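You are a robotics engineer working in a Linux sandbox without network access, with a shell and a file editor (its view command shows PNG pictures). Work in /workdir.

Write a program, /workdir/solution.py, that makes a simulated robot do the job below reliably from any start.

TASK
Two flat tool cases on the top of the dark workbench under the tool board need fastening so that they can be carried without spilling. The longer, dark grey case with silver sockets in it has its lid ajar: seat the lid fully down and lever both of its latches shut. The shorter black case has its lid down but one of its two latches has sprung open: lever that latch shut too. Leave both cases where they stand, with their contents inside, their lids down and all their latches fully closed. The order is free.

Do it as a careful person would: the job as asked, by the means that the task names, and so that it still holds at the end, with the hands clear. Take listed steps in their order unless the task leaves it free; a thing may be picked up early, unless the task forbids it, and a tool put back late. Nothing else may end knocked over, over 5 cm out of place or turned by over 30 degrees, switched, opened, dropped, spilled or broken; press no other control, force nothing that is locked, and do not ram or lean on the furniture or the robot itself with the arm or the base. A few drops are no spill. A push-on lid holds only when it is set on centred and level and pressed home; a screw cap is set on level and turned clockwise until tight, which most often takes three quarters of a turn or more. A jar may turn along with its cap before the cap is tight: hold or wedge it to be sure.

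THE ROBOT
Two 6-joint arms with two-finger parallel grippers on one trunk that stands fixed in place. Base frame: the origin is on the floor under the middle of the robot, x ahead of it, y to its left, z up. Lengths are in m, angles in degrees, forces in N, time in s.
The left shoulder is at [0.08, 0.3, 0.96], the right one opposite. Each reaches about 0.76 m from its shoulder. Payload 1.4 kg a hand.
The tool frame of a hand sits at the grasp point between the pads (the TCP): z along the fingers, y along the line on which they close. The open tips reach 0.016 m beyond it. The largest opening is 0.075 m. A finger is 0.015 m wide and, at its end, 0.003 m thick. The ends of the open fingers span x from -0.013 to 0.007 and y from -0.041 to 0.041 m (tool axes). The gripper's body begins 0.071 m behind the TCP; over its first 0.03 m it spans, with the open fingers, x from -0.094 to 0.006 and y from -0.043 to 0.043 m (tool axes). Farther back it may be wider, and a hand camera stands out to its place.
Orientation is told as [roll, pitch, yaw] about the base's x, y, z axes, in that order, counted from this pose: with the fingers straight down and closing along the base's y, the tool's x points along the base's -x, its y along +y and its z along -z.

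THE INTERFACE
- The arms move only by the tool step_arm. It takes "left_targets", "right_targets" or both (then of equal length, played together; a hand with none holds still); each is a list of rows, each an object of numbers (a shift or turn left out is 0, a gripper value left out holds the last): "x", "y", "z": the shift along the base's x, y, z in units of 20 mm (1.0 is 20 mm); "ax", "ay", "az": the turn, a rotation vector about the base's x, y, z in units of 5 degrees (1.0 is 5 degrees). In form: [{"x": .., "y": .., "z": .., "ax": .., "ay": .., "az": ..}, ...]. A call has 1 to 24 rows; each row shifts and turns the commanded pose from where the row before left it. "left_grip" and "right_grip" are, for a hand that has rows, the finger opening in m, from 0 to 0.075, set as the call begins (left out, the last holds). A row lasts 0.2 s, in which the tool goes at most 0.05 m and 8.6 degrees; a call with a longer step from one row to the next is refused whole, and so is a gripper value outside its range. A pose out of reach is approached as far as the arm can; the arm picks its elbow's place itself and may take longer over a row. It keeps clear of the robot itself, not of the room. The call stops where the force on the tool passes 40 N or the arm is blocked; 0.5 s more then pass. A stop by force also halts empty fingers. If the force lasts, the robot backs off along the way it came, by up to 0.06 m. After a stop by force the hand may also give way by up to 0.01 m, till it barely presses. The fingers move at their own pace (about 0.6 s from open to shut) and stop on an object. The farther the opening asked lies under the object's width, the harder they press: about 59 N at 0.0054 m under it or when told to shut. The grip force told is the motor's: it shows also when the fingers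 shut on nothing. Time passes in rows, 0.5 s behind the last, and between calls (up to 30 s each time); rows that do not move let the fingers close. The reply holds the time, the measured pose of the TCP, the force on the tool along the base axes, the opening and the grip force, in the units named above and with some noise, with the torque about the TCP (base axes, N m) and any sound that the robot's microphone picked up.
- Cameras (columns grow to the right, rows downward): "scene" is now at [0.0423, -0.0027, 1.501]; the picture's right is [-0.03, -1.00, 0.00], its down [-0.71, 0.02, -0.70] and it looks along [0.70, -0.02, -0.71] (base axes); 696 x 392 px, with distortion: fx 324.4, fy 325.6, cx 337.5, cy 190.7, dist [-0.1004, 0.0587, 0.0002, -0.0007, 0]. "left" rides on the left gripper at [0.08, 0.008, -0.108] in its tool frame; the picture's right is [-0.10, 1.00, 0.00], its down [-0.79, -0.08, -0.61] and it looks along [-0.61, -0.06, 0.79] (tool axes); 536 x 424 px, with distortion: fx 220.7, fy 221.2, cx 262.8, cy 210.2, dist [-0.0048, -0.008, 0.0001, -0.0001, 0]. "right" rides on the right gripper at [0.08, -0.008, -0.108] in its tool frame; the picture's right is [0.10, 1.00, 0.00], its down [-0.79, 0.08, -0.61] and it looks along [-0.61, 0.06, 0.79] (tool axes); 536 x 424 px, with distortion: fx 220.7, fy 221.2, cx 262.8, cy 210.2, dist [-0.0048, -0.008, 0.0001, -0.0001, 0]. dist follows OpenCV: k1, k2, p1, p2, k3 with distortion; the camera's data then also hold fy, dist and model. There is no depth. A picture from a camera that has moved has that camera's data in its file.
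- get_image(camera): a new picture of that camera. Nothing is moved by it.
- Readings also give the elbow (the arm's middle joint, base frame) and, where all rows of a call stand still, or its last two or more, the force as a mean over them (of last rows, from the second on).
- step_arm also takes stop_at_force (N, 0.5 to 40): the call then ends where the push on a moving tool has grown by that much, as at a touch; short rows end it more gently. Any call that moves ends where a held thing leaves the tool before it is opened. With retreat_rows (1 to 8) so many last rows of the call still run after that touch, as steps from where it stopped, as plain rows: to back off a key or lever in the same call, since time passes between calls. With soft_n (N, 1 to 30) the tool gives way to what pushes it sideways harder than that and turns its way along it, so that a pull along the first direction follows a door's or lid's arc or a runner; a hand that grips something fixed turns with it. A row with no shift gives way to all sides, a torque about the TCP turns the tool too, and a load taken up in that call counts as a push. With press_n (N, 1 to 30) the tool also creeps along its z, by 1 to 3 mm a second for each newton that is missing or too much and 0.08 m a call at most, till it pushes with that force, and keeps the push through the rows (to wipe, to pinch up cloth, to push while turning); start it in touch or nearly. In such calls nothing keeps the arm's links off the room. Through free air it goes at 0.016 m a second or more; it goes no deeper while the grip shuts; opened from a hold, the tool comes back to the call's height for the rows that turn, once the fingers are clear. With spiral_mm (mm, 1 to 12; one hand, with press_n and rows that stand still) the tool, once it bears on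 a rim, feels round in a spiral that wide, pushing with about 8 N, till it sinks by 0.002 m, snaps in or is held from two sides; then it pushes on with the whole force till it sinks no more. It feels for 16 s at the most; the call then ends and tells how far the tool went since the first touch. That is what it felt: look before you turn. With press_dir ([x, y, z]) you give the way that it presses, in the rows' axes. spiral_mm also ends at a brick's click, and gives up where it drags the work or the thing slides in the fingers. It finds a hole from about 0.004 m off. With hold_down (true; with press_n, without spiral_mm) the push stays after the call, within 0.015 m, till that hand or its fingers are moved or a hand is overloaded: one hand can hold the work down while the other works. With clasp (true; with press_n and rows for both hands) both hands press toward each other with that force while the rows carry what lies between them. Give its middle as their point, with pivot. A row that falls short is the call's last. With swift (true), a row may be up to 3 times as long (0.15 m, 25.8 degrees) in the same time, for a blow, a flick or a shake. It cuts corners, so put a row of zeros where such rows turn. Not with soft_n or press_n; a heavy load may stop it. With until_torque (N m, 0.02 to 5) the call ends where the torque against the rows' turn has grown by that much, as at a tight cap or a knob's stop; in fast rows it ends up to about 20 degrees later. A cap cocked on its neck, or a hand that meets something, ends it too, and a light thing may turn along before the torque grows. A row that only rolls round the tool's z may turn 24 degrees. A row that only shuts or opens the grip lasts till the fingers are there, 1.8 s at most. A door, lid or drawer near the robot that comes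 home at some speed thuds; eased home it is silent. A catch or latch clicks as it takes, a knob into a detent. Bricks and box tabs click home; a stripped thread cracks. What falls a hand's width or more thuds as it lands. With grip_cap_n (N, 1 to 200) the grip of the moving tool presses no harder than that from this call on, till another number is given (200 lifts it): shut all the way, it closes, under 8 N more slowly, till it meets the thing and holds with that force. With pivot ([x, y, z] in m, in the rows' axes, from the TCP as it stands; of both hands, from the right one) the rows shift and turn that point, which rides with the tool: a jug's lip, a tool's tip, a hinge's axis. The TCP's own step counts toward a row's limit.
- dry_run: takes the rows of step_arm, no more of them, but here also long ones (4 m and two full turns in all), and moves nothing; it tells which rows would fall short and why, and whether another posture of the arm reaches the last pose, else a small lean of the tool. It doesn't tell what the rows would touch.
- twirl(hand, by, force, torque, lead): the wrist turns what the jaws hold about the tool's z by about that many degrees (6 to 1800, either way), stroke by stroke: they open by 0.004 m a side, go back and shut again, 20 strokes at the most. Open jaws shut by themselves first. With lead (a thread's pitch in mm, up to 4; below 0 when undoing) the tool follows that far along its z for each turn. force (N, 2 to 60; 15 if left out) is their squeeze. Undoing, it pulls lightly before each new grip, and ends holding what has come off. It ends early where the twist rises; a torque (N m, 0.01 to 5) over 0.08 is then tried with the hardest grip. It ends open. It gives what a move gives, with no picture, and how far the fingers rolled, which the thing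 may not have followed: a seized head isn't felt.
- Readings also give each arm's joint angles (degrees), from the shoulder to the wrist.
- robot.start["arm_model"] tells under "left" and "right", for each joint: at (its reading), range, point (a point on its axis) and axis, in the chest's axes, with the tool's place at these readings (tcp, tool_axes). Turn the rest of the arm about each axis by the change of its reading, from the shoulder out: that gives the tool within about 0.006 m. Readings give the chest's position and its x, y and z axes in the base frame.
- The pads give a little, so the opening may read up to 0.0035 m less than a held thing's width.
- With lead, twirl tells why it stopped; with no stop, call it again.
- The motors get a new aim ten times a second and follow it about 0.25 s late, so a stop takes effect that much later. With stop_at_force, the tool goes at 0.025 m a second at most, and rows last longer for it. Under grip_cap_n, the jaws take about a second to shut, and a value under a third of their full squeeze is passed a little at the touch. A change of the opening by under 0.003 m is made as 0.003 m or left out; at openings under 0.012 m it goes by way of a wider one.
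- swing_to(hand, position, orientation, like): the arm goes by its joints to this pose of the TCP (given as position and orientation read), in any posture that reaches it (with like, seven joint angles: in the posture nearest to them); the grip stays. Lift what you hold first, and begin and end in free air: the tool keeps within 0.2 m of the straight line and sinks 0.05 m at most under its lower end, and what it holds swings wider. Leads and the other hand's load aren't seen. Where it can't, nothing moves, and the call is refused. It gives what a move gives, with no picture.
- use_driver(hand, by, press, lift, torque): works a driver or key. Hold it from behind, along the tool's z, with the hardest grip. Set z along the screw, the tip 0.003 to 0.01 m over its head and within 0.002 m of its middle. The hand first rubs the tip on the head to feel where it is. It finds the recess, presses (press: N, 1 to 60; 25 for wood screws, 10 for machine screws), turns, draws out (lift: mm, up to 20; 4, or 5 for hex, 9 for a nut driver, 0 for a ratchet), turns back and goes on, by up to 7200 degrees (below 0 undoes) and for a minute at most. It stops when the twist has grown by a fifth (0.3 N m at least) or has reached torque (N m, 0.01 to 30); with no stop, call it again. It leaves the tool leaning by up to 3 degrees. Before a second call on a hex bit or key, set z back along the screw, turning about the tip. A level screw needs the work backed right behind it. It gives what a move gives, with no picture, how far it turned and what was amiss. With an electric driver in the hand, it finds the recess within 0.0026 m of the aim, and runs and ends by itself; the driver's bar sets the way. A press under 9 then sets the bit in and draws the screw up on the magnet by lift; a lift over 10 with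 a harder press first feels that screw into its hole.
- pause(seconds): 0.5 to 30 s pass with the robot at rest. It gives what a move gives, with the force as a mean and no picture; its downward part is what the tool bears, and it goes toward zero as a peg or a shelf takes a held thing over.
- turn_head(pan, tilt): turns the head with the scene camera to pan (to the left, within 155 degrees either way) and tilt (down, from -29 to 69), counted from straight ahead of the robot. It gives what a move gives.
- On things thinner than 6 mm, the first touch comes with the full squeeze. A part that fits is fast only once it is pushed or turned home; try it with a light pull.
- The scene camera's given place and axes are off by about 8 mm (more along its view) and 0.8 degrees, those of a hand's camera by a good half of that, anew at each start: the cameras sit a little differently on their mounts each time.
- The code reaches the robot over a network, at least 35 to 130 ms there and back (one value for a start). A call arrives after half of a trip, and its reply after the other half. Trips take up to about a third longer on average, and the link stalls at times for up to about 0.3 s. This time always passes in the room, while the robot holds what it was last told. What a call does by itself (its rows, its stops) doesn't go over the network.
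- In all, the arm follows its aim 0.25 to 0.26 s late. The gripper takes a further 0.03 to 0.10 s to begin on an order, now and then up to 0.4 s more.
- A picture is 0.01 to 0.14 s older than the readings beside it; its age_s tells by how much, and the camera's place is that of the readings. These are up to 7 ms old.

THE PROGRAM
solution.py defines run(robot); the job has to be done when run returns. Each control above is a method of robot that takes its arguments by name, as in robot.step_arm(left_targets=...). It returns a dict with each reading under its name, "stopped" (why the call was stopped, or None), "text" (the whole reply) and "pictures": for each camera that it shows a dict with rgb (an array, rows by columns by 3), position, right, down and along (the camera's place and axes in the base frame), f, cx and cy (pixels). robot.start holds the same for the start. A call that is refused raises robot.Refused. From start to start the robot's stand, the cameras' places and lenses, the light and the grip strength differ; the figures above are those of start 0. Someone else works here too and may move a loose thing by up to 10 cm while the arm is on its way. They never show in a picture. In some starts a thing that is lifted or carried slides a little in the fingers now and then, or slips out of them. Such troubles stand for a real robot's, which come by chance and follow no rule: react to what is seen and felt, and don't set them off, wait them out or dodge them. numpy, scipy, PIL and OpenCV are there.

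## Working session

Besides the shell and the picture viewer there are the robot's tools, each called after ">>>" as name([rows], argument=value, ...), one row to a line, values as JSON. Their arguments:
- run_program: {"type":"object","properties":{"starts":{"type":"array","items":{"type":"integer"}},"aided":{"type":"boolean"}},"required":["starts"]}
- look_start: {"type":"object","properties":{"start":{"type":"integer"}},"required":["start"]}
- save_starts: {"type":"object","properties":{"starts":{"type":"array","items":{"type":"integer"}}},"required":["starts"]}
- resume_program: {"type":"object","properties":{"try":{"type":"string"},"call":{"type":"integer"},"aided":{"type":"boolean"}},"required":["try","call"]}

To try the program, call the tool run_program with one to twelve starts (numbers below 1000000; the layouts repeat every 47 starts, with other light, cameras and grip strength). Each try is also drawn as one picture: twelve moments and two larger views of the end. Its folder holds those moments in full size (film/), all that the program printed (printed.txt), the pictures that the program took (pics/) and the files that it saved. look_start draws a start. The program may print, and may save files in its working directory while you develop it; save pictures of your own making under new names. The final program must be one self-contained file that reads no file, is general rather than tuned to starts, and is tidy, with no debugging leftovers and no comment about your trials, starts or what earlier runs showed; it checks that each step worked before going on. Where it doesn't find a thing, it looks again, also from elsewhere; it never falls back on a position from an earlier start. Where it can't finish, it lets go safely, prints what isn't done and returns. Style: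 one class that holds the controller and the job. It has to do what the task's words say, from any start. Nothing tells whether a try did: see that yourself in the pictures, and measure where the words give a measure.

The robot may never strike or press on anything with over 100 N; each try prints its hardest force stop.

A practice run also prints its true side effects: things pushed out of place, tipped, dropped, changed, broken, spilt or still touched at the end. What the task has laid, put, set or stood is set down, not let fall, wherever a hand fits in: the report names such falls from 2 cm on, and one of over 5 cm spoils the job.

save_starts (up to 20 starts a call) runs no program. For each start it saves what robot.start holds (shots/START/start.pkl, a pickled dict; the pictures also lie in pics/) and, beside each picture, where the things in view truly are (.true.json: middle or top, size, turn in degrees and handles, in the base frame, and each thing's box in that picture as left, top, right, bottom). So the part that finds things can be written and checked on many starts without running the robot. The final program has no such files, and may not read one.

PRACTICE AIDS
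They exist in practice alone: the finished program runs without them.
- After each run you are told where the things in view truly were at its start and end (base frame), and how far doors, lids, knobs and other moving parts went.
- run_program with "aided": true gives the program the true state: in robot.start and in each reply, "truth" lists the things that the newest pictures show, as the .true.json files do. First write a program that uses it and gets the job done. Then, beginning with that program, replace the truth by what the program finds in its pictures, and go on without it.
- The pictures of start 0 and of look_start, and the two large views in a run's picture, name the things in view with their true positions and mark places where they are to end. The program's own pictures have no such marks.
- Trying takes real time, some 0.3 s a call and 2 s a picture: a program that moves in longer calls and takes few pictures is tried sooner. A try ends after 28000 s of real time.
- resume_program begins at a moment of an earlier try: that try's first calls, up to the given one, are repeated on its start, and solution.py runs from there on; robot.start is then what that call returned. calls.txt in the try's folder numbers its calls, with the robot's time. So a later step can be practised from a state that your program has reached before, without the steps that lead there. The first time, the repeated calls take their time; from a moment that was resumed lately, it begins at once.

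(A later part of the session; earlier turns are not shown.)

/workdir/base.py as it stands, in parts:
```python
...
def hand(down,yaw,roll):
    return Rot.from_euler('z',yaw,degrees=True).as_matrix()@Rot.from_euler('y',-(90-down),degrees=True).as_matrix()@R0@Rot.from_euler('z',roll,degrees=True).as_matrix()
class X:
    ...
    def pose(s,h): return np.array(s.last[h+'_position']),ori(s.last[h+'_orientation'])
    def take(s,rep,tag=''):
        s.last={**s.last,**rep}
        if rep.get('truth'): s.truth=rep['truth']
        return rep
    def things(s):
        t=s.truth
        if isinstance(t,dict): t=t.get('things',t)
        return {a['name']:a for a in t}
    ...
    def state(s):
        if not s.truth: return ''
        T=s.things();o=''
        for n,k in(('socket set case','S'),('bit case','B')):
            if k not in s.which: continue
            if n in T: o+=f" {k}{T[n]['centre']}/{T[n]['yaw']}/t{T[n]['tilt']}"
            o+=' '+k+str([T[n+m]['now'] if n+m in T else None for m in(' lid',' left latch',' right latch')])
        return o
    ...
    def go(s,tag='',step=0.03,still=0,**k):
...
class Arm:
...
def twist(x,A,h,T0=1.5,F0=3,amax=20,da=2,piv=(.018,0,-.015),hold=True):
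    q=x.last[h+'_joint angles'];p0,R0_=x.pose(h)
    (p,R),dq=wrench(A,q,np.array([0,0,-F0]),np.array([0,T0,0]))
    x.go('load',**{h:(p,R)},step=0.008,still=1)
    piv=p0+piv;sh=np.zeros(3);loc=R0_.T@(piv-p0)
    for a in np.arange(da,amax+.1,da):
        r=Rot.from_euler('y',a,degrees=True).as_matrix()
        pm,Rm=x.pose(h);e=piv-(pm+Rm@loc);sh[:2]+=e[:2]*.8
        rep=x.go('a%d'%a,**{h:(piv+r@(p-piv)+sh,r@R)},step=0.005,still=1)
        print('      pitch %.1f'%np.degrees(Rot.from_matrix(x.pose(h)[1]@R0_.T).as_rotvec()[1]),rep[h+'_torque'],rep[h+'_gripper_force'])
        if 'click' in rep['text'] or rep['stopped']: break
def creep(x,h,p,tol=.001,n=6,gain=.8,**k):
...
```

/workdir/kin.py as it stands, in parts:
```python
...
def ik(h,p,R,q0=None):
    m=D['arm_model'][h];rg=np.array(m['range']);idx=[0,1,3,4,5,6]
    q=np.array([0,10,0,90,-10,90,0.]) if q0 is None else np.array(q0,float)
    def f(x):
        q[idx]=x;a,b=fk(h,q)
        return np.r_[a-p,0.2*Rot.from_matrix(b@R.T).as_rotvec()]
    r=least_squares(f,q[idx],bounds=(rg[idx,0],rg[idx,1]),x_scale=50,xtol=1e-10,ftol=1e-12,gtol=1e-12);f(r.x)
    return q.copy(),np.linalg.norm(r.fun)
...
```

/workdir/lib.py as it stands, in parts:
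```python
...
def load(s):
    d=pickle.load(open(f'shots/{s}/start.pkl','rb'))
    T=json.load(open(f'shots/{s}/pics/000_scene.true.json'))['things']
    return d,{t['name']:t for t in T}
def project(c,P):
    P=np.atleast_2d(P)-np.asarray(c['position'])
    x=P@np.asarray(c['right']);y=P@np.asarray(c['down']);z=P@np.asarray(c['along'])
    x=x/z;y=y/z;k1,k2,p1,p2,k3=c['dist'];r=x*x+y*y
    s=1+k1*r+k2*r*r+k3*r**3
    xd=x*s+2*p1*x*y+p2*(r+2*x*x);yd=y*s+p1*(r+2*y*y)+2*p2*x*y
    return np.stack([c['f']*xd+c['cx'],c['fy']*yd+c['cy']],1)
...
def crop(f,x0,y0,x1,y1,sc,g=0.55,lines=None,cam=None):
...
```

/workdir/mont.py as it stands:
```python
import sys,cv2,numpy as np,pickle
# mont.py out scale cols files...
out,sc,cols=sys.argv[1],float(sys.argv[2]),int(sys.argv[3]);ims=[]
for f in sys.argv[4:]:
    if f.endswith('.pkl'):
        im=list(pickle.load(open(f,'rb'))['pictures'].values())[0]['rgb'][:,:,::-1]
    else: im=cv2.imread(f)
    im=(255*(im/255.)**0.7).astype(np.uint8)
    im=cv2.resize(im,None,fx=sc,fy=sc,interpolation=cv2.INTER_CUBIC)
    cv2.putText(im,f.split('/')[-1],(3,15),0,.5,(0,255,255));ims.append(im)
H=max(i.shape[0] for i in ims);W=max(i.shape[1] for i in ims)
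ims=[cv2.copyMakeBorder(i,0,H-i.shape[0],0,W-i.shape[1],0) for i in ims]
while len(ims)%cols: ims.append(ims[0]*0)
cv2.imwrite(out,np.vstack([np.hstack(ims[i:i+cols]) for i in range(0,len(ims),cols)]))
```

```bash
cd /workdir && sed -i "s/if 'click' in rep\['text'\] or rep\['stopped'\]: break/if (hold and 'click' in rep['text']) or rep['stopped']: break/" base.py && cat > exp.py <<'E'
def run(robot):
    x=X(robot);A=Arm(robot,'left')
    x.cmd['left']=(x.pose('left')[0]+[.003,-.001,-.001],hand(0,0,90))
    p,R=x.pose('right')
    x.go('up',right=(p+[0,0,.09],hand(0,20,0)))
    x.go('up',right=(x.cmd['right'][0]+[-.1,-.1,.0],None))
    twist(x,A,'left',T0=1.5,F0=5.5,amax=20,hold=False)
E
cat base.py exp.py > solution.py
```

```text
(no output)
```

>>> resume_program(try="runs/022_start0", call=28, aided=true)

```text
start 0: the program ran to its end; ended at 50 s after 6 calls; force stops 0; side effects: socket set case latch1 is still touched; picture: runs/024_start0/film.png
truly, at the start (base frame, m): bit case left latch middle [0.564, -0.13, 1.087], turned to 80.0 degrees (shut 0.0, open 80.0); socket set case lid middle [0.646, 0.05, 1.136], turned to 29.7 degrees (shut 0.0, open 105.0); socket set case left latch middle [0.57, 0.146, 1.087], turned to 80.0 degrees (shut 0.0, open 80.0); socket set case right latch middle [0.57, -0.046, 1.087], turned to 80.0 degrees (shut 0.0, open 80.0); bit case right latch middle [0.576, -0.27, 1.105], turned to 0.0 degrees (shut 0.0, open 80.0); bit case middle [0.622, -0.2, 1.091], turned -90.0 degrees; quarter-inch socket middle [0.614, 0.155, 1.092], turned -90.0 degrees; bit case lid middle [0.623, -0.2, 1.116], turned to -0.0 degrees (shut 0.0, open 105.0); quarter-inch socket middle [0.614, 0.125, 1.092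], turned -90.0 degrees; quarter-inch socket middle [0.614, 0.095, 1.092], turned -90.0 degrees; quarter-inch socket middle [0.614, 0.065, 1.092], turned -90.0 degrees; glove tub middle [0.7, 0.207, 0.665], turned -90.0 degrees; socket set case middle [0.632, 0.05, 1.089], turned -90.0 degrees; quarter-inch socket middle [0.614, 0.035, 1.092], turned -90.0 degrees; patch kit case right latch middle [0.718, 0.415, 1.1], turned to 0.0 degrees (shut 0.0, open 80.0); pannier bag middle [0.78, 0.387, 0.764], turned -90.0 degrees
truly, at the end (base frame, m): bit case left latch middle [0.564, -0.13, 1.087], turned to 80.0 degrees (shut 0.0, open 80.0); socket set case lid middle [0.642, 0.049, 1.115], turned to -0.0 degrees (shut 0.0, open 105.0); socket set case left latch middle [0.593, 0.148, 1.106], turned to 3.1 degrees (shut 0.0, open 80.0); socket set case right latch middle [0.572, -0.044, 1.088], turned to 80.0 degrees (shut 0.0, open 80.0); socket set case middle [0.639, 0.049, 1.09], turned -93.0 degrees; bit case lid middle [0.623, -0.2, 1.116], turned to -0.0 degrees (shut 0.0, open 105.0); bit case middle [0.622, -0.2, 1.091], turned -90.0 degrees; bit case right latch middle [0.576, -0.27, 1.105], turned to 0.0 degrees (shut 0.0, open 80.0); patch kit case right latch middle [0.718, 0.415, 1.1], turned to 0.0 degrees (shut 0.0, open 80.0); patch kit case lid middle [0.754, 0.458, 1.107], turned to -0.0 degrees (shut 0.0, open 105.0); patch kit case middle [0.752, 0.457, 1.087], turned -82.0 degrees; patch kit case left latch middle [0.708, 0.489, 1.1], turned to 0.0 degrees (shut 0.0, open 80.0); tyre glue bottle middle [0.98, 0.275, 1.117], turned -90.0 degrees; spoke box middle [0.78, 0.137, 0.728], turned -90.0 degrees; saddle bag middle [0.68, 0.579, 1.095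], turned -80.0 degrees; bench mat middle [0.76, -0.443, 1.076], turned -89.0 degrees
truly, parts that move: bit case left latch turns from 0 (shut) to 80 (open) degrees: 80 at the start, 80 to 80 on the way, 80 at the end; socket set case lid turns from 0 (shut) to 105 (open) degrees: 29.7 at the start, -0 to 29.7 on the way, -0 at the end; socket set case left latch turns from 0 (shut) to 80 (open) degrees: 80 at the start, 3.1 to 80 on the way, 3.1 at the end; socket set case right latch turns from 0 (shut) to 80 (open) degrees: 80 at the start, 80 to 80 on the way, 80 at the end; bit case right latch turns from 0 (shut) to 80 (open) degrees: 0 at the start, 0 to 0 on the way, 0 at the end; bit case lid turns from 0 (shut) to 105 (open) degrees: -0 at the start, -0 to -0 on the way, -0 at the end; patch kit case right latch turns from 0 (shut) to 80 (open) degrees: 0 at the start, 0 to 0 on the way, 0 at the end; patch kit case lid turns from 0 (shut) to 105 (open) degrees: -0 at the start, -0 to -0 on the way, -0 at the end
up       r p[0.6096 0.0226 1.1529] e[ -8.  -5. -78.] r[-4.  12.2  0.1] F[2.1, 0.3, 1.4] w0.0  []  S[0.64, 0.05, 1.089]/-93.0/t0 S[-0.0, 7.8, 80.0]
up       r p[ 0.5092 -0.0747  1.1491] e[ -9.  -2. -82.] r[-3.9 12.9 -0.3] F[6.2, 3.5, 4.1] w0.0  []  S[0.64, 0.05, 1.089]/-93.0/t0 S[-0.0, 7.8, 80.0]
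load     l p[0.5744 0.1469 1.1078] e[ 8. -6. 90.] r[ -8.3 -15.7  -1.3] F[4.7, -2.9, 7.6] w0.0326  []  S[0.639, 0.05, 1.089]/-93.0/t0 S[-0.0, 7.6, 80.0]
a2       l p[0.5735 0.147  1.1083] e[10. -7. 90.] r[ -8.5 -15.6  -1.5] F[0.2, -0.1, 5.5] w0.0326  []  S[0.639, 0.05, 1.089]/-93.0/t0 S[-0.0, 6.3, 80.0]
      pitch 3.6 [-0.41, -0.46, -0.12] 59.0
a4       l p[0.5741 0.1473 1.109 ] e[11. -8. 90.] r[ -8.7 -15.9  -1.7] F[1.9, -0.8, 6.1] w0.0326  []  S[0.639, 0.05, 1.089]/-93.0/t0 S[-0.0, 5.0, 80.0]
      pitch 5.2 [-0.4, -0.49, 0.0] 58.5
a6       l p[0.5745 0.1463 1.1156] e[ 13. -10.  95.] r[-10.4 -17.1  -1.7] F[0.2, 0.5, 0.4] w0.0323  ['stops so far: 1', 'stopped in row 2 (left hand): the arm was blocked; the commanded pose is now the measured one']  S[0.639, 0.049, 1.09]/-93.0/t0 S[-0.0, 3.1, 80.0]
      pitch 6.0 [-0.16, -0.42, 0.11] 59.5
```

```bash
cd /workdir && grep -l "blocked" runs/*/printed.txt; grep -h "press_n" runs/00[5-9]*/solution.py runs/01*/solution.py | sort | uniq | cut -c1-260; for f in $(grep -l blocked runs/0[01]*/printed.txt); do echo $f; grep -B3 -A1 blocked $f | cut -c1-230; done; python3 -c "
import pickle
d=pickle.load(open('shots/0/start.pkl','rb'));m=d['arm_model']['left']
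for k,v in m.items(): print(k,v)"
```

```text
runs/006_start0/printed.txt
runs/007_start0/printed.txt
runs/024_start0/printed.txt
        rep=x.take(robot.step_arm(right_targets=[dict(x=0.)]*15,press_n=20,press_dir=[0,0,-1],hold_down=True))
runs/006_start0/printed.txt
down       t10.2 right p[0.5958 0.0238 1.1443] err[-14.2 -16.2   9.3] rot[ 0.4 -1.3 -0.1] F[4.6, 2.7, 4.1] w0.0298 stop:None ['heard: thud']  S[0.646, 0.053, 1.089]/-88.0/t0 S[-0.0, 80.0, 80.0] B[0.622, -0.2, 1.091]/-90.0/t2 B[-0.
press      t13.9 right p[0.6005 0.0262 1.1386] err[ -9.5 -13.8   3.6] rot[  6.8 -11.4  -0.2] F[1.3, 0.1, 8.0] w0.0298 stop:None []  S[0.654, 0.057, 1.089]/-89.0/t0 S[-0.0, 80.0, 80.0] B[0.622, -0.2, 1.091]/-90.0/t2 B[-0.0, 80.0, 0
[32.3, 26.6, 0.0, 83.4, -23.3, 94.4, 0.4] [-0.13, 0.1, 0.03]
press      t17.9 right p[0.6001 0.0253 1.1454] err[ -9.9 -14.7  10.4] rot[ 13.4 -23.   -0.3] F[-0.6, -0.5, 0.2] w0.0298 stop:stopped in row 15 (right hand): the arm was blocked (hand on something outside); the commanded pose is no
[32.3, 28.6, 0.0, 92.0, -47.2, 94.5, -0.2] [0.11, -0.02, 0.02]
press      t21.4 right p[0.5936 0.022  1.136 ] err[-16.4 -18.    1. ] rot[ 18.7 -31.4  -0.2] F[1.0, 0.5, 7.8] w0.0298 stop:None ['stops so far: 1']  S[0.657, 0.058, 1.089]/-89.0/t0 S[-0.0, 80.0, 80.0] B[0.622, -0.2, 1.091]/-90.0/t
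[32.3, 33.1, 0.0, 97.5, -67.2, 94.2, -0.2] [-0.08, 0.0, -0.04]
press      t25.5 right p[0.5831 0.0207 1.1176] err[-26.9 -19.3 -17.4] rot[ 22.5 -41.    0.8] F[-1.1, -0.1, 0.4] w0.0298 stop:stopped in row 15 (right hand): the arm was blocked (hand on something outside); the commanded pose is no
[32.5, 40.9, 0.0, 99.6, -87.3, 92.9, -1.9] [0.02, -0.08, 0.0]
runs/007_start0/printed.txt
load       t17.5 right p[0.6245 0.0299 1.1412] err[ 8.3764  5.3633 78.1244] rot[  6.8 -10.6  -0.1] F[-0.9, -0.1, 4.8] w0.0298 stop:None []  S[0.632, 0.05, 1.089]/-90.0/t0 S[-0.0, 80.0, 80.0] B[0.622, -0.2, 1.091]/-90.0/t2 B[-0.0, 
[31.0, 35.7, 0.0, 57.7, 4.8, 93.0, 0.8]
8 [0.6105 0.0212 1.0374] [ 0.   3.7  0.   2.8 11.3 -0.1 -0. ]
load       t19.7 right p[0.626  0.031  1.1518] err[ 15.5405   9.8218 114.4261] rot[ 10.2 -16.1  -0.1] F[1.7, 0.7, 0.8] w0.0298 stop:stopped in row 6 (right hand): the arm was blocked (hand on something outside); the commanded pose
[31.0, 35.7, 0.0, 57.4, 3.2, 93.0, 1.0]
at [0.07, 26.65, 0.0, 93.1, 59.88, 89.92, -0.19]
range [[-148.0, 173.0], [-88.0, 118.0], [0.0, 0.0], [2.0, 175.0], [-88.0, 88.0], [2.0, 178.0], [-118.0, 118.0]]
point [[0.06, 0.3, -0.0409], [0.08, 0.2999, 0.0], [0.08, 0.2999, 0.0], [0.1984, 0.2998, 0.236], [0.4409, 0.2995, 0.1665], [0.4809, 0.2995, 0.0927], [0.4416, 0.2995, 0.0572]]
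axis [[0.0, 0.0, -1.0], [0.0013, 1.0, 0.0], [0.0, 0.0, 0.0], [0.0013, 1.0, 0.0], [0.0013, 1.0, 0.0], [1.0, -0.0013, 0.0064], [-0.0064, 0.0014, 1.0]]
slides [False, False, False, False, False, False, False]
tcp [0.3984, 0.2995, -0.0741]
tool_axes [[-1.0, 0.0045, -0.0064], [0.0045, 1.0, -0.0014], [0.0064, -0.0014, -1.0]]
```

```bash
cd /workdir && python3 -c "
from lib import *
ims=[]
for s in (0,1,2,3,4,7,11,18,24,33):
    d,T=load(s);c=d['pictures']['scene']
    u,v=project(c,np.array(T['socket set case']['centre'])+[0,-.11,.02])[0].astype(int)
    im=crop(c,u-135,v-42,u+135,v+42,3,g=.7);cv2.putText(im,str(s),(5,240),0,.8,(0,255,255),2);ims.append(im)
cv2.imwrite('v/a.png',np.vstack([np.hstack(ims[i:i+2]) for i in range(0,10,2)]))
"
```

```text
Traceback (most recent call last):
  File "<string>", line 6, in <module>
    u,v=project(c,np.array(T['socket set case']['centre'])+[0,-.11,.02])[0].astype(int)
                           ~^^^^^^^^^^^^^^^^^^^
KeyError: 'socket set case'
```

View /workdir/v/a.png

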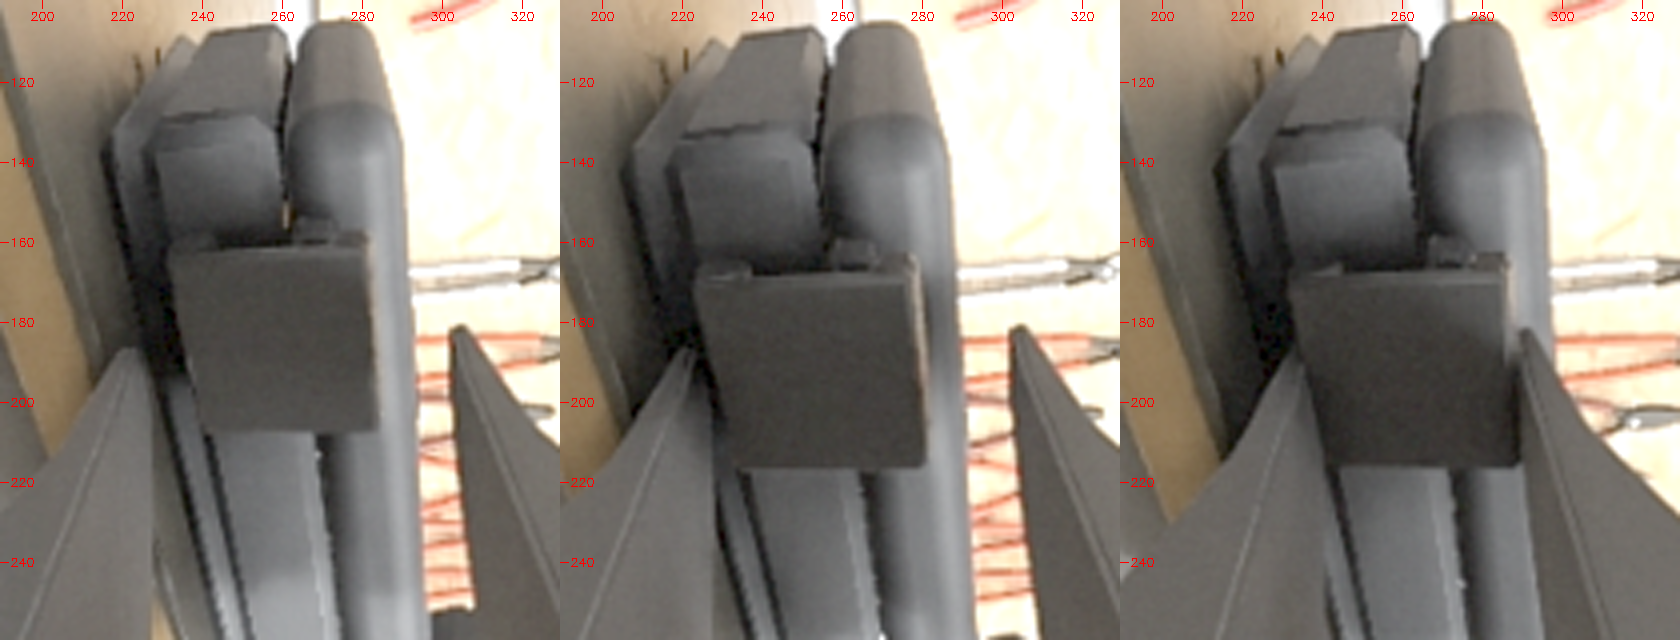

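```bash
cd /workdir && python3 -c "
from lib import *
for s in range(40):
    d,T=load(s);c=d['pictures']['scene']
    print(s,d['head pan, tilt'],round(c['f']),[k[:3]+k[-7:] for k in ('socket set case','socket set case lid','bit case','bit case lid') if k not in T],T.get('socket set case lid',{}).get('now'),T.get('socket set case lid',{}).get('box'),T.get('bit case lid',{}).get('box'))
ims=[]
off=[(0,0),(.05,.05),(.1,0),(.05,0),(.05,-.05)]
for s in (0,1,2,3,4,7,11,18,24,33):
    d,T=load(s);c=d['pictures']['scene']
    u,v=project(c,np.array([.632,-.06,1.11])+[*off[s%5],0])[0].astype(int)
    c['rgb']=np.pad(c['rgb'],((50,50),(0,0),(0,0)));v+=50
    im=crop(c,u-135,v-42,u+135,v+42,3,g=.7);cv2.putText(im,str(s),(5,240),0,.8,(0,255,255),2);ims.append(im)
cv2.imwrite('v/a.png',np.vstack([np.hstack(ims[i:i+2]) for i in range(0,10,2)]))
"
```

```text
0 [-1.8, 45.4] 324 [] 29.7 [230, 104, 360, 119] [368, 109, 463, 141]
1 [-5.7, 37.1] 264 [] 29.7 [227, 159, 325, 171] [332, 160, 402, 185]
2 [2.9, 34.9] 306 ['socet case'] 29.7 [283, 152, 388, 162] [395, 159, 475, 185]
3 [-14.1, 28.6] 266 [] 29.7 [200, 201, 302, 221] [310, 197, 379, 225]
4 [-5.9, 35.3] 266 ['socet case'] 29.7 [264, 166, 362, 179] [367, 166, 437, 191]
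5 [0.3, 32.2] 332 [] 29.7 [251, 190, 378, 203] [387, 197, 481, 229]
6 [23.1, 39.4] 264 [] 29.7 [356, 132, 454, 158] [459, 158, 541, 198]
7 [12.9, 30.9] 330 ['socet case'] 29.7 [337, 172, 451, 192] [458, 189, 551, 224]
8 [-6.5, 45.5] 273 [] 29.7 [231, 106, 333, 122] [341, 106, 414, 133]
9 [11.8, 28.7] 278 ['socet case'] 29.7 [343, 196, 446, 215] [450, 212, 536, 244]
10 [-9.5, 47.9] 281 [] 29.7 [213, 104, 328, 125] [336, 100, 417, 133]
11 [3.5, 32.7] 329 [] 29.7 [249, 175, 369, 189] [377, 185, 467, 215]
12 [8.7, 29.0] 260 ['socet case'] 29.7 [318, 185, 405, 198] [410, 196, 480, 220]
13 [0.4, 44.4] 263 [] 29.7 [272, 118, 371, 128] [377, 124, 449, 148]
14 [-9.7, 33.7] 349 ['socet case'] 29.7 [212, 169, 343, 191] [350, 166, 444, 201]
15 [-0.6, 32.2] 309 [] 29.7 [252, 191, 371, 203] [379, 198, 467, 226]
16 [21.2, 44.1] 280 [] 29.7 [356, 110, 460, 137] [465, 136, 552, 175]
17 [12.5, 26.8] 343 ['socet case'] 29.7 [335, 198, 454, 220] [460, 217, 558, 255]
18 [12.1, 42.2] 349 [] 29.7 [324, 104, 454, 126] [461, 123, 563, 163]
19 [-7.5, 31.8] 316 ['socet case'] 29.7 [241, 182, 357, 198] [363, 182, 446, 212]
20 [12.5, 34.0] 339 [] 29.7 [329, 175, 461, 201] [469, 197, 578, 241]
21 [13.1, 26.8] 285 [] 29.7 [312, 210, 413, 229] [420, 225, 503, 258]
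22 [-9.0, 27.8] 283 ['socet case'] 29.7 [224, 195, 321, 210] [328, 193, 397, 219]
23 [-14.2, 41.0] 258 [] 29.7 [204, 139, 301, 159] [308, 134, 376, 162]
24 [11.3, 28.9] 339 ['socet case'] 29.7 [335, 204, 457, 225] [463, 220, 563, 258]
25 [1.6, 29.5] 282 [] 29.7 [256, 195, 358, 206] [367, 202, 444, 228]
26 [-12.6, 43.0] 287 ['socet case'] 29.7 [202, 107, 307, 127] [315, 105, 388, 133]
27 [14.1, 36.0] 302 [] 29.7 [338, 157, 450, 180] [456, 177, 547, 215]
28 [4.8, 45.1] 284 ['socet case'] 29.7 [307, 101, 416, 114] [421, 110, 503, 138]
29 [20.5, 41.6] 323 [] 29.7 [348, 110, 464, 138] [470, 137, 567, 179]
30 [-13.6, 37.5] 259 ['socet case'] 29.7 [209, 144, 303, 162] [310, 142, 375, 167]
31 [10.8, 27.8] 305 [] 29.7 [320, 201, 431, 218] [437, 214, 527, 248]
32 [1.0, 32.7] 350 ['socet case'] 29.7 [279, 173, 408, 186] [415, 181, 513, 211]
33 [4.9, 43.0] 292 [] 29.7 [292, 113, 398, 128] [404, 125, 484, 153]
34 [-4.7, 38.4] 291 ['socet case'] 29.7 [258, 141, 366, 152] [372, 142, 451, 168]
35 [-6.2, 39.6] 323 [] 29.7 [220, 132, 342, 148] [351, 134, 439, 164]
36 [-5.8, 27.1] 272 ['socet case'] 29.7 [263, 202, 361, 214] [367, 202, 439, 227]
37 [-17.5, 35.5] 260 [] 29.7 [181, 168, 286, 192] [293, 161, 363, 191]
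38 [-11.1, 34.1] 260 ['socet case'] 29.7 [242, 169, 337, 187] [342, 165, 409, 192]
39 [12.7, 40.0] 306 [] 29.7 [325, 127, 441, 149] [447, 146, 538, 182]
```

View /workdir/v/a.png

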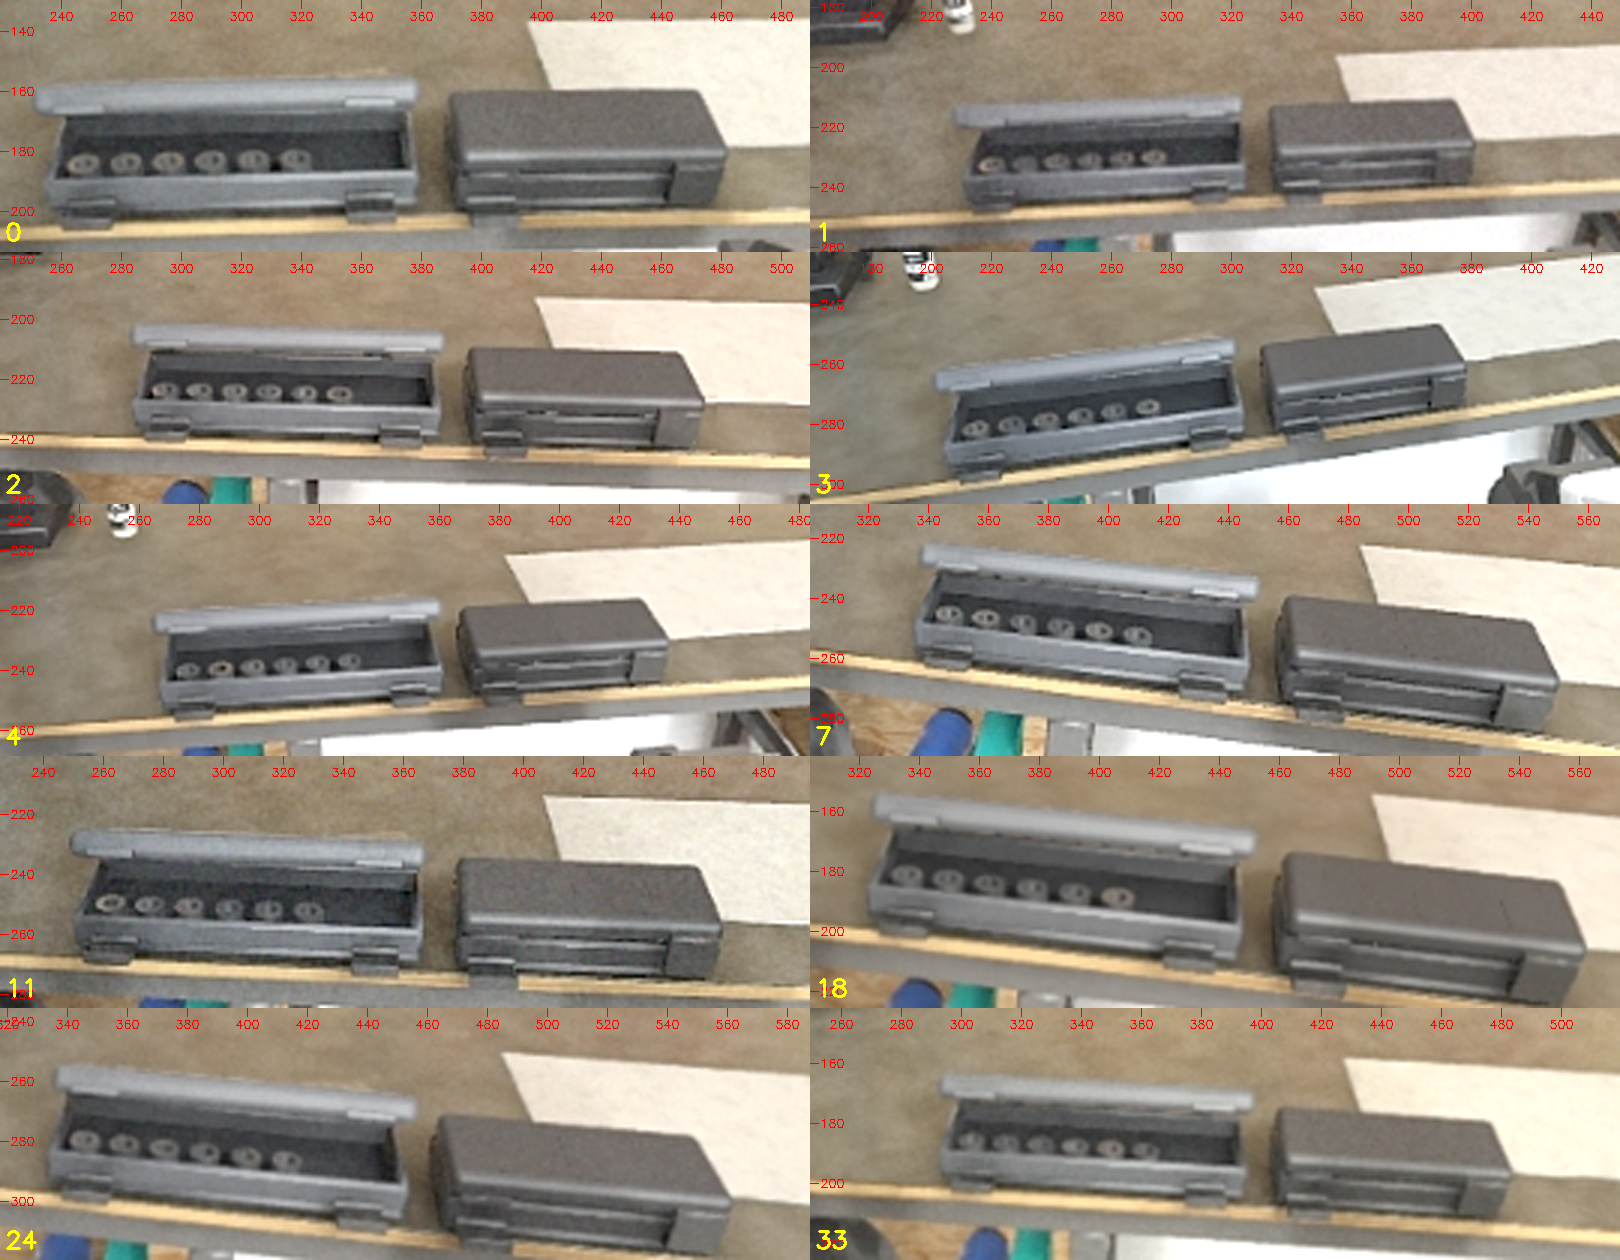

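```bash
cd /workdir && python3 mont.py v/b.png 1.5 2 runs/004_start0/snap_{05_b_right,08_c_right,11_d_right,14_e_right}.pkl
```

```text
(no output)
```

View /workdir/v/b.png

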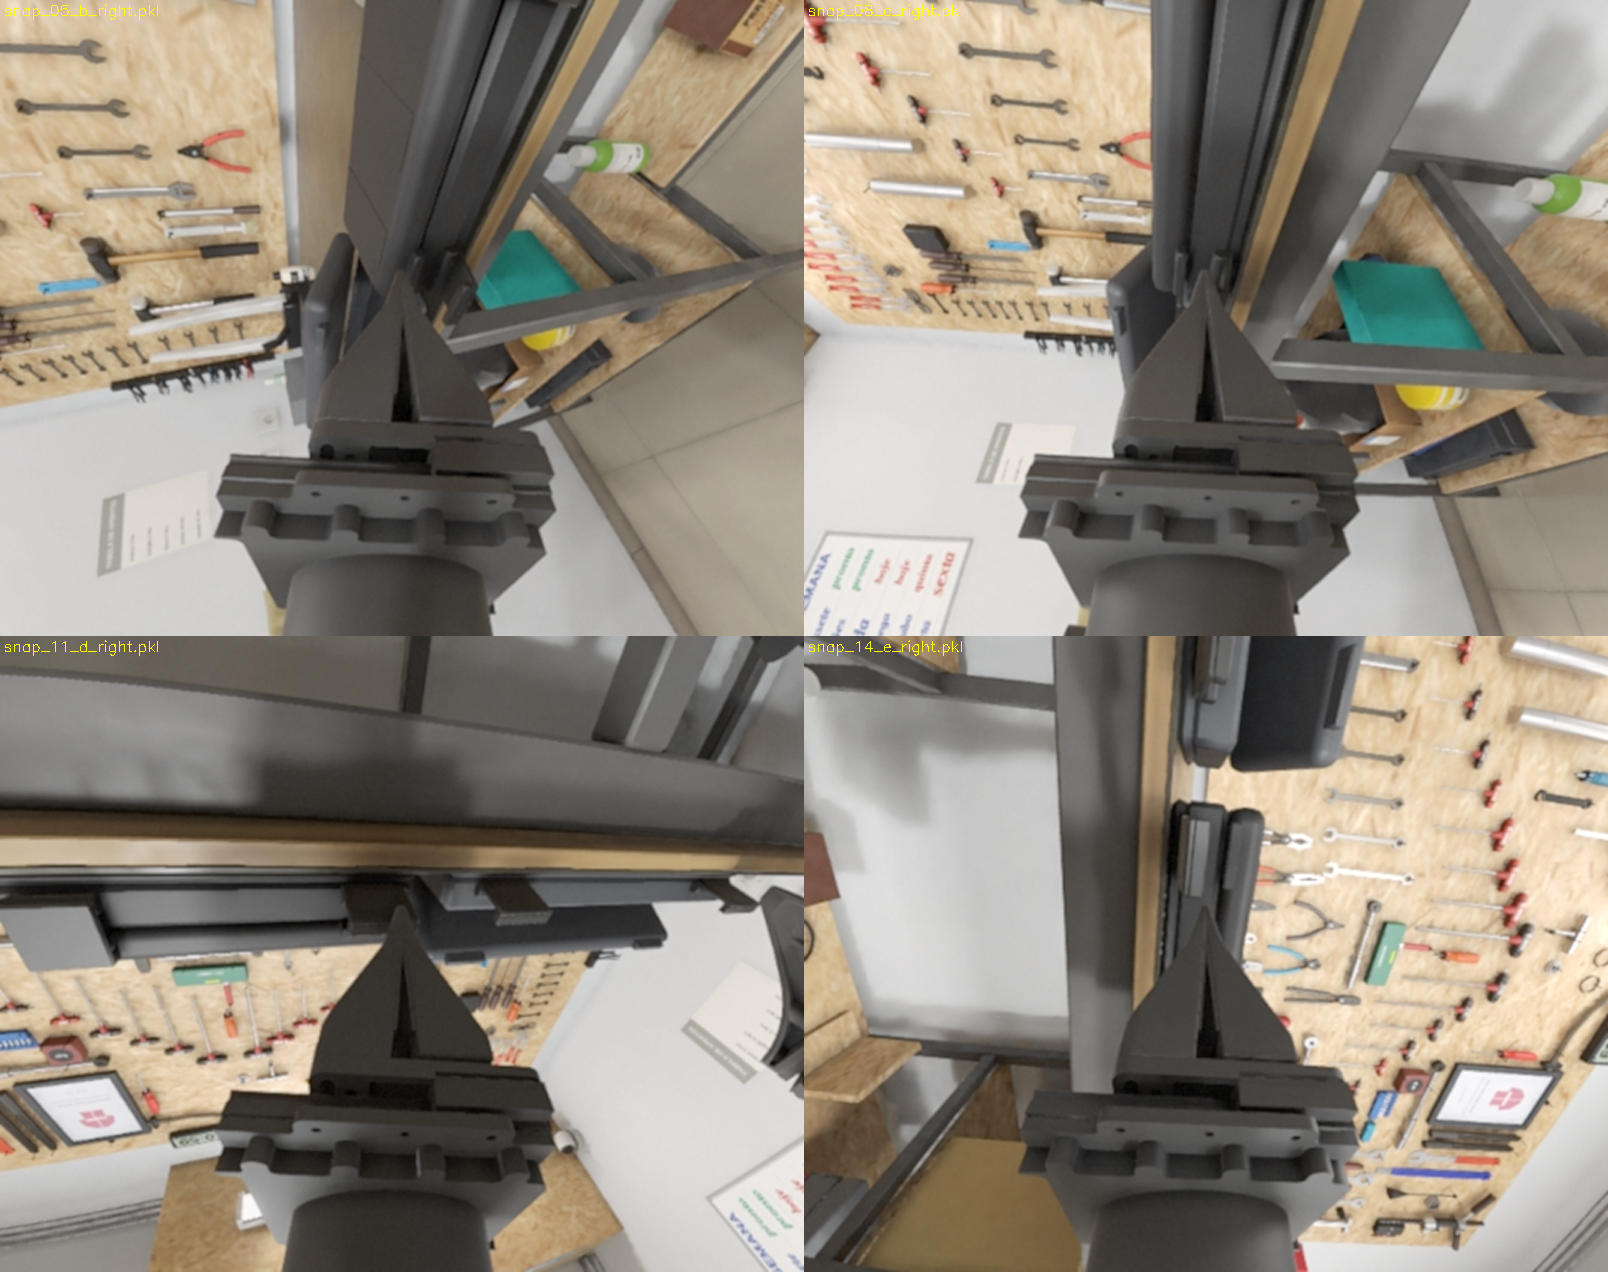

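```bash
cd /workdir && cat kin.py | head -60; cat runs/004_start0/solution.py | tail -22
```

```text
import numpy as np,pickle
from scipy.spatial.transform import Rotation as Rot
from scipy.optimize import least_squares
D=pickle.load(open('/workdir/shots/0/start.pkl','rb'))
R0=np.diag([-1.,1,-1])
def ori(r,p,y): return Rot.from_euler('xyz',[r,p,y],degrees=True).as_matrix()@R0
def hand(down,yaw,roll):
    "fingers pitched `down` below level, heading yaw, rolled about the fingers"
    return Rot.from_euler('z',yaw,degrees=True).as_matrix()@Rot.from_euler('y',-(90-down),degrees=True).as_matrix()@R0@Rot.from_euler('z',roll,degrees=True).as_matrix()
def fk(h,q,pts=False):
    m=D['arm_model'][h];R=np.eye(3);t=np.zeros(3);P=[]
    for i in range(7):
        a=np.array(m['axis'][i]);p=np.array(m['point'][i])
        P.append(R@p+t+[0,0,.96])
        if i==2: continue
        r=Rot.from_rotvec(a/np.linalg.norm(a)*np.radians(q[i]-m['at'][i])).as_matrix()
        t=t+R@(p-r@p);R=R@r
    pos=R@np.array(m['tcp'])+t+[0,0,.96];Q=R@np.array(m['tool_axes']).T
    return (pos,Q,np.array(P)) if pts else (pos,Q)
def ik(h,p,R,q0=None):
    m=D['arm_model'][h];rg=np.array(m['range']);idx=[0,1,3,4,5,6]
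    q=np.array([0,10,0,90,-10,90,0.]) if q0 is None else np.array(q0,float)
    def f(x):
        q[idx]=x;a,b=fk(h,q)
        return np.r_[a-p,0.2*Rot.from_matrix(b@R.T).as_rotvec()]
    r=least_squares(f,q[idx],bounds=(rg[idx,0],rg[idx,1]),x_scale=50,xtol=1e-10,ftol=1e-12,gtol=1e-12);f(r.x)
    return q.copy(),np.linalg.norm(r.fun)
if __name__=='__main__':
    np.set_printoptions(precision=3,suppress=True,linewidth=200)
    print(fk('left',D['left_joint angles']),ori(*D['left_orientation']))
    for h,p in [('left',(.72,.05,1.125)),('right',(.72,.05,1.125)),('left',(.68,-.13,1.125)),('left',(.68,-.13,1.10)),('right',(.72,-.2,1.125)),('right',(.68,.146,1.1)),('left',(.58,.146,1.1))]:
        sy=.3 if h=='left' else -.3
        yaw0=np.degrees(np.arctan2(p[1]-sy,p[0]-.06))
        for roll in (0,90,-90):
          for down in (-20,0,15,30,45):
            q,e=ik(h,np.array(p),hand(down,yaw0,roll))
            print(h,p,'yaw %.0f'%yaw0,'roll',roll,'down',down,q.round(0),'err %.3f'%e)
        for h in T: s.cmd[h]=T[h];s.show(h,tag)
        return rep
    def snap(s,tag,*cams):
        for c in cams:
            rep=s.take(s.r.get_image(camera=c))
            pickle.dump(dict(s.last,pictures=rep['pictures']),open(f'snap_{s.n:02d}_{tag}_{c}.pkl','wb'));s.n+=1
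def run(robot):
    x=X(robot)
    print(type(robot.start['truth']), str(robot.start['truth'])[:300])
    rep=x.go('up1',left=((.40,.3,1.0),hand(45,0,0)),right=((.40,-.3,1.0),hand(45,0,0)))
    print(rep.keys(), rep['pictures'].keys()); print(rep['text'])
    x.go('up2',left=((.46,.25,1.16),hand(20,-10,0)),right=((.46,-.25,1.16),hand(20,10,0)))
    x.go('up3',left=((.52,.146,1.19),hand(30,-15,0)),right=((.52,-.15,1.19),hand(30,15,0)))
    x.snap('a','scene','left','right')
    x.go('up4',left=((.54,.16,1.15),hand(20,-15,90)),right=((.54,-.16,1.15),hand(20,15,-90)),left_grip=0.0,right_grip=0.0)
    x.snap('b','scene','left','right')
    x.go('up5',left=((.53,.16,1.10),hand(0,-15,90)),right=((.53,-.16,1.10),hand(0,15,-90)))
    x.snap('c','scene','left','right')
    x.go('up6',left=((.53,.146,1.10),hand(0,-15,0)),right=((.53,-.13,1.10),hand(0,15,0)))
    x.snap('d','scene','left','right')
    x.go('up7',left=((.53,.16,1.10),hand(0,-15,-90)),right=((.53,-.16,1.10),hand(0,15,90)))
    x.snap('e','scene','left','right')
```

```bash
cd /workdir && cat > t_b.py <<'E'
from kin import *
np.set_printoptions(precision=3,suppress=True,linewidth=200)
off=[(0,0),(.05,.05),(.1,0),(.05,0),(.05,-.05)]
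for k,(dx,dy) in enumerate(off):
    for name,h,y,roll in(('SL','left',.146,90),('SR','right',-.046,-90),('SR','left',-.046,-90),('BL','right',-.13,90)):
        o=''
        for back,down,z in((.12,0,1.12),(.016,-8,1.11),(.016,8,1.11),(.016,25,1.03)):
            q,e=ik(h,np.array([.587+dx-back,y+dy,z]),hand(down,0,roll));o+=f' {q[[0,1,3,4,5,6]].round(0)} e{e*1000:.0f}'
        print(k,name,h[0],o)
    for h,y,roll in(('left',.09,90),('right',.01,-90)):
        o=''
        for down,z in((0,1.2),(10,1.2),(10,1.12),(10,1.08)):
            q,e=ik(h,np.array([.615+dx,y+dy,z]),hand(down,0,roll));o+=f' {q[[0,1,3,4,5,6]].round(0)} e{e*1000:.0f}'
        print(k,'lid',h[0],o)
E
python3 t_b.py
```

```text
0 SL l  [ 39.  -3. 131. -38. 129. -90.] e0 [ 30.  20. 115. -55. 119. -95.] e0 [ 30.  14. 106. -21. 119. -85.] e0 [ 29.  19. 102.  -3. 116. -77.] e0
0 SR r  [ 51.  12. 114. -37. 141. -90.] e0 [ 41.  32.  99. -51. 130. -97.] e0 [ 41.  26.  89. -15. 130. -83.] e0 [ 40.  31.  83.   7. 125. -71.] e0
0 SR l  [ 51.  13. 113. -36. 141.  90.] e0 [ 41.  32.  98. -50. 131.  83.] e0 [ 41.  27.  88. -14. 131.  97.] e0 [ 40.  32.  83.   7. 126. 110.] e0
0 BL r  [ 28. -12. 139. -37. 118.  90.] e0 [ 20.  14. 123. -56. 110.  87.] e0 [ 20.   8. 114. -23. 110.  93.] e0 [ 19.  13. 111.  -7. 107.  98.] e0
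0 lid l  [ 33.  27.  76. -13. 123. -90.] e0 [ 33.  29.  63.  10. 122. -84.] e0 [ 33.  28.  83.  -9. 122. -84.] e0 [ 33.  30.  89. -17. 122. -84.] e0
0 lid r  [ 42.  44.  48.  -2. 132. -90.] e0 [ 42.  57.  14.  32. 131. -82.] e3 [ 42.  44.  56.   3. 131. -81.] e0 [ 42.  44.  65.  -6. 131. -81.] e0
1 SL l  [ 27.   1. 128. -38. 117. -90.] e0 [ 20.  25. 109. -52. 110. -93.] e0 [ 20.  19. 100. -20. 110. -87.] e0 [ 20.  24.  96.  -3. 108. -81.] e0
1 SR r  [ 50.  27.  94. -31. 140. -90.] e0 [ 41.  47.  73. -40. 131. -97.] e0 [ 41.  44.  61.  -4. 131. -83.] e0 [ 40.  50.  51.  20. 126. -70.] e0
1 SR l  [ 41.  13. 114. -37. 131.  90.] e0 [ 32.  34.  94. -48. 122.  85.] e0 [ 32.  29.  85. -15. 122.  95.] e0 [ 32.  34.  79.   5. 118. 105.] e0
1 BL r  [ 31.   3. 125. -38. 121.  90.] e0 [ 24.  27. 105. -51. 114.  86.] e0 [ 24.  21.  97. -19. 114.  94.] e0 [ 23.  26.  92.  -1. 111. 100.] e0
1 lid l  [ 25.  32.  69. -10. 115. -90.] e0 [ 25.  35.  54.  12. 114. -85.] e0 [ 25.  33.  76.  -7. 114. -85.] e0 [ 25.  34.  83. -16. 114. -85.] e0
1 lid r  [ 42.  66.  14.   7. 128. -93.] e31 [ 42.  62.  14.  18. 126. -88.] e47 [ 42.  69.  14.  17. 129. -84.] e22 [ 42.  72.  14.  15. 130. -83.] e12
2 SL l  [ 30.  15. 111. -36. 120. -90.] e0 [ 24.  38.  88. -44. 114. -94.] e0 [ 24.  33.  79. -13. 114. -86.] e0 [ 23.  39.  72.   6. 111. -80.] e0
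2 SR r  [ 41.  27.  95. -31. 131. -90.] e0 [ 34.  49.  69. -37. 123. -95.] e0 [ 34.  47.  56.  -3. 123. -85.] e0 [ 33.  53.  46.  20. 120. -75.] e0
2 SR l  [ 42.  27.  94. -31. 132.  90.] e0 [ 34.  49.  68. -37. 124.  85.] e0 [ 34.  47.  55.  -3. 124.  95.] e0 [ 33.  54.  44.  20. 120. 105.] e0
2 BL r  [ 20.   8. 119. -37. 110.  90.] e0 [ 16.  33.  96. -47. 106.  88.] e0 [ 16.  28.  87. -17. 106.  92.] e0 [ 15.  33.  82.   1. 104.  97.] e0
2 lid l  [ 27.  60.  18.  12. 117. -90.] e0 [ 27.  59.  14.  25. 115. -87.] e18 [ 27.  54.  40.   8. 117. -85.] e0 [ 27.  52.  52.  -2. 117. -85.] e0
2 lid r  [ 35.  66.  14.   6. 120. -93.] e37 [ 35.  63.  14.  16. 119. -89.] e52 [ 35.  69.  14.  15. 121. -86.] e27 [ 35.  73.  14.  13. 123. -85.] e17
3 SL l  [ 34.   6. 122. -38. 124. -90.] e0 [ 27.  29. 103. -50. 116. -94.] e0 [ 27.  23.  94. -18. 116. -86.] e0 [ 26.  28.  89.   0. 113. -78.] e0
3 SR r  [ 46.  19. 105. -35. 136. -90.] e0 [ 37.  39.  85. -45. 127. -96.] e0 [ 37.  35.  75. -11. 127. -84.] e0 [ 36.  41.  68.  11. 122. -73.] e0
3 SR l  [ 46.  20. 105. -34. 136.  90.] e0 [ 37.  40.  84. -44. 127.  84.] e0 [ 37.  36.  74. -10. 127.  96.] e0 [ 36.  41.  67.  11. 122. 107.] e0
3 BL r  [ 23.  -2. 130. -38. 113.  90.] e0 [ 18.  23. 111. -52. 107.  87.] e0 [ 18.  18. 102. -21. 107.  93.] e0 [ 17.  22.  98.  -4. 105.  97.] e0
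3 lid l  [ 30.  38.  58.  -6. 120. -90.] e0 [ 30.  44.  39.  19. 119. -84.] e0 [ 30.  39.  66.  -3. 119. -84.] e0 [ 30.  39.  74. -11. 119. -84.] e0
3 lid r  [ 39.  63.  14.  12. 128. -91.] e9 [ 38.  60.  14.  23. 125. -86.] e26 [ 39.  65.  17.  21. 128. -82.] e0 [ 39.  57.  41.   4. 128. -82.] e0
4 SL l  [ 40.  12. 114. -37. 130. -90.] e0 [ 32.  33.  95. -48. 122. -95.] e0 [ 32.  29.  86. -15. 122. -85.] e0 [ 31.  34.  80.   5. 118. -76.] e0
4 SR r  [ 40.  12. 114. -37. 130. -90.] e0 [ 32.  33.  95. -48. 122. -95.] e0 [ 32.  29.  86. -15. 122. -85.] e0 [ 31.  34.  80.   5. 118. -76.] e0
4 SR l  [ 50.  27.  94. -31. 140.  90.] e0 [ 42.  47.  72. -40. 131.  83.] e0 [ 42.  44.  60.  -3. 131.  97.] e0 [ 41.  51.  50.  21. 126. 110.] e0
4 BL r  [ 15.  -5. 133. -38. 105.  90.] e0 [ 11.  21. 114. -53. 101.  88.] e0 [ 11.  15. 105. -22. 101.  92.] e0 [ 10.  20. 101.  -6. 100.  94.] e0
4 lid l  [ 35.  48.  42.   1. 125. -90.] e0 [ 34.  58.  14.  29. 123. -84.] e7 [ 35.  47.  52.   4. 124. -83.] e0 [ 35.  47.  61.  -6. 124. -83.] e0
4 lid r  [ 35.  48.  42.   1. 125. -90.] e0 [ 34.  58.  14.  29. 123. -84.] e7 [ 35.  47.  52.   4. 124. -83.] e0 [ 35.  47.  61.  -6. 124. -83.] e0
```

```bash
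cd /workdir && cat > exp.py <<'E'
def run(robot):
    x=X(robot);x.which='SB'
    known={}
    def T():
        known.update(x.things());return known
    def snap(tag,*cams):
        for c in cams:
            rep=x.take(robot.get_image(camera=c))
            pickle.dump(dict(x.last,pictures=rep['pictures'],known=dict(T())),open(f'snap_{x.n:02d}_{tag}_{c}.pkl','wb'));x.n+=1
    x.show=lambda h,tag='':None
    P=lambda n:np.array(T()[n]['pivot'])
    lid=P('socket set case lid');SL=lid+[-.093,.096,-.015];SR=lid+[-.093,-.096,-.015];BL=lid+[-.098,-.18,-.015]
    off=np.array([-.021,0,.0095])
    x.go('up1',left=((.40,.3,1.0),hand(45,0,30)),right=((.40,-.3,1.0),hand(45,0,30)),left_grip=.052,right_grip=.052)
    x.go('up2',left=(SL+off+[-.10,0,.05],hand(0,0,90)),right=(BL+off+[-.10,0,.05],hand(0,0,90)))
    snap('A','scene','left','right')
    x.go('lid',left=(SL+off+[-.03,-.04,.11],hand(5,-15,90)),right=(BL+off+[-.055,0,.014],hand(-8,0,90)),left_grip=0.)
    snap('B','left','right')
    x.go('lid',left=(SL+off+[.045,-.05,.11],hand(8,-20,90)))
    r=x.go('lid',left=(SL+off+[.045,-.05,.01],hand(8,-20,90)),step=.005);print(r['text'][-60:],x.state())
    x.go('lid',left=(SL+off+[.03,-.05,.08],hand(5,-15,90)))
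    x.go('lid',left=(SL+off+[-.07,0,.06],hand(0,0,90)))
    x.go('lid',left=(SL+off+[-.055,0,.014],hand(-8,0,90)),left_grip=.052)
    snap('C','scene','left')
    def lift(**k):
        g=lambda d,**kw:x.go('l',**{h:(p+off+[d[0],0,d[1]+.026],None) for h,p in k.items()},**kw)
        g((-.05,-.022));g((-.021,-.022),step=.01);g((-.019,.018),step=.008);g((-.002,.018),step=.005)
        g((-.022,-.004),step=.006);print(x.state())
    lift(left=SL,right=BL)
    snap('D','scene','left','right')
    x.go('b',left=(SL+off+[-.055,0,.014],None),right=(BL+off+[-.09,0,.03],None))
    snap('E','left')
    x.go('b',left=(SL+off+[-.1,.1,.03],None),right=(BL+off+[-.12,-.05,.04],hand(0,0,0)))
    x.go('b',right=(SR+off+[-.1,0,.04],hand(0,0,-90)))
    snap('F','right')
    x.go('b',right=(SR+off+[-.055,0,.014],hand(-8,0,-90)))
    snap('G','right')
    lift(right=SR)
    snap('H','scene','right')
E
cat base.py exp.py > solution.py
```

```text
(no output)
```

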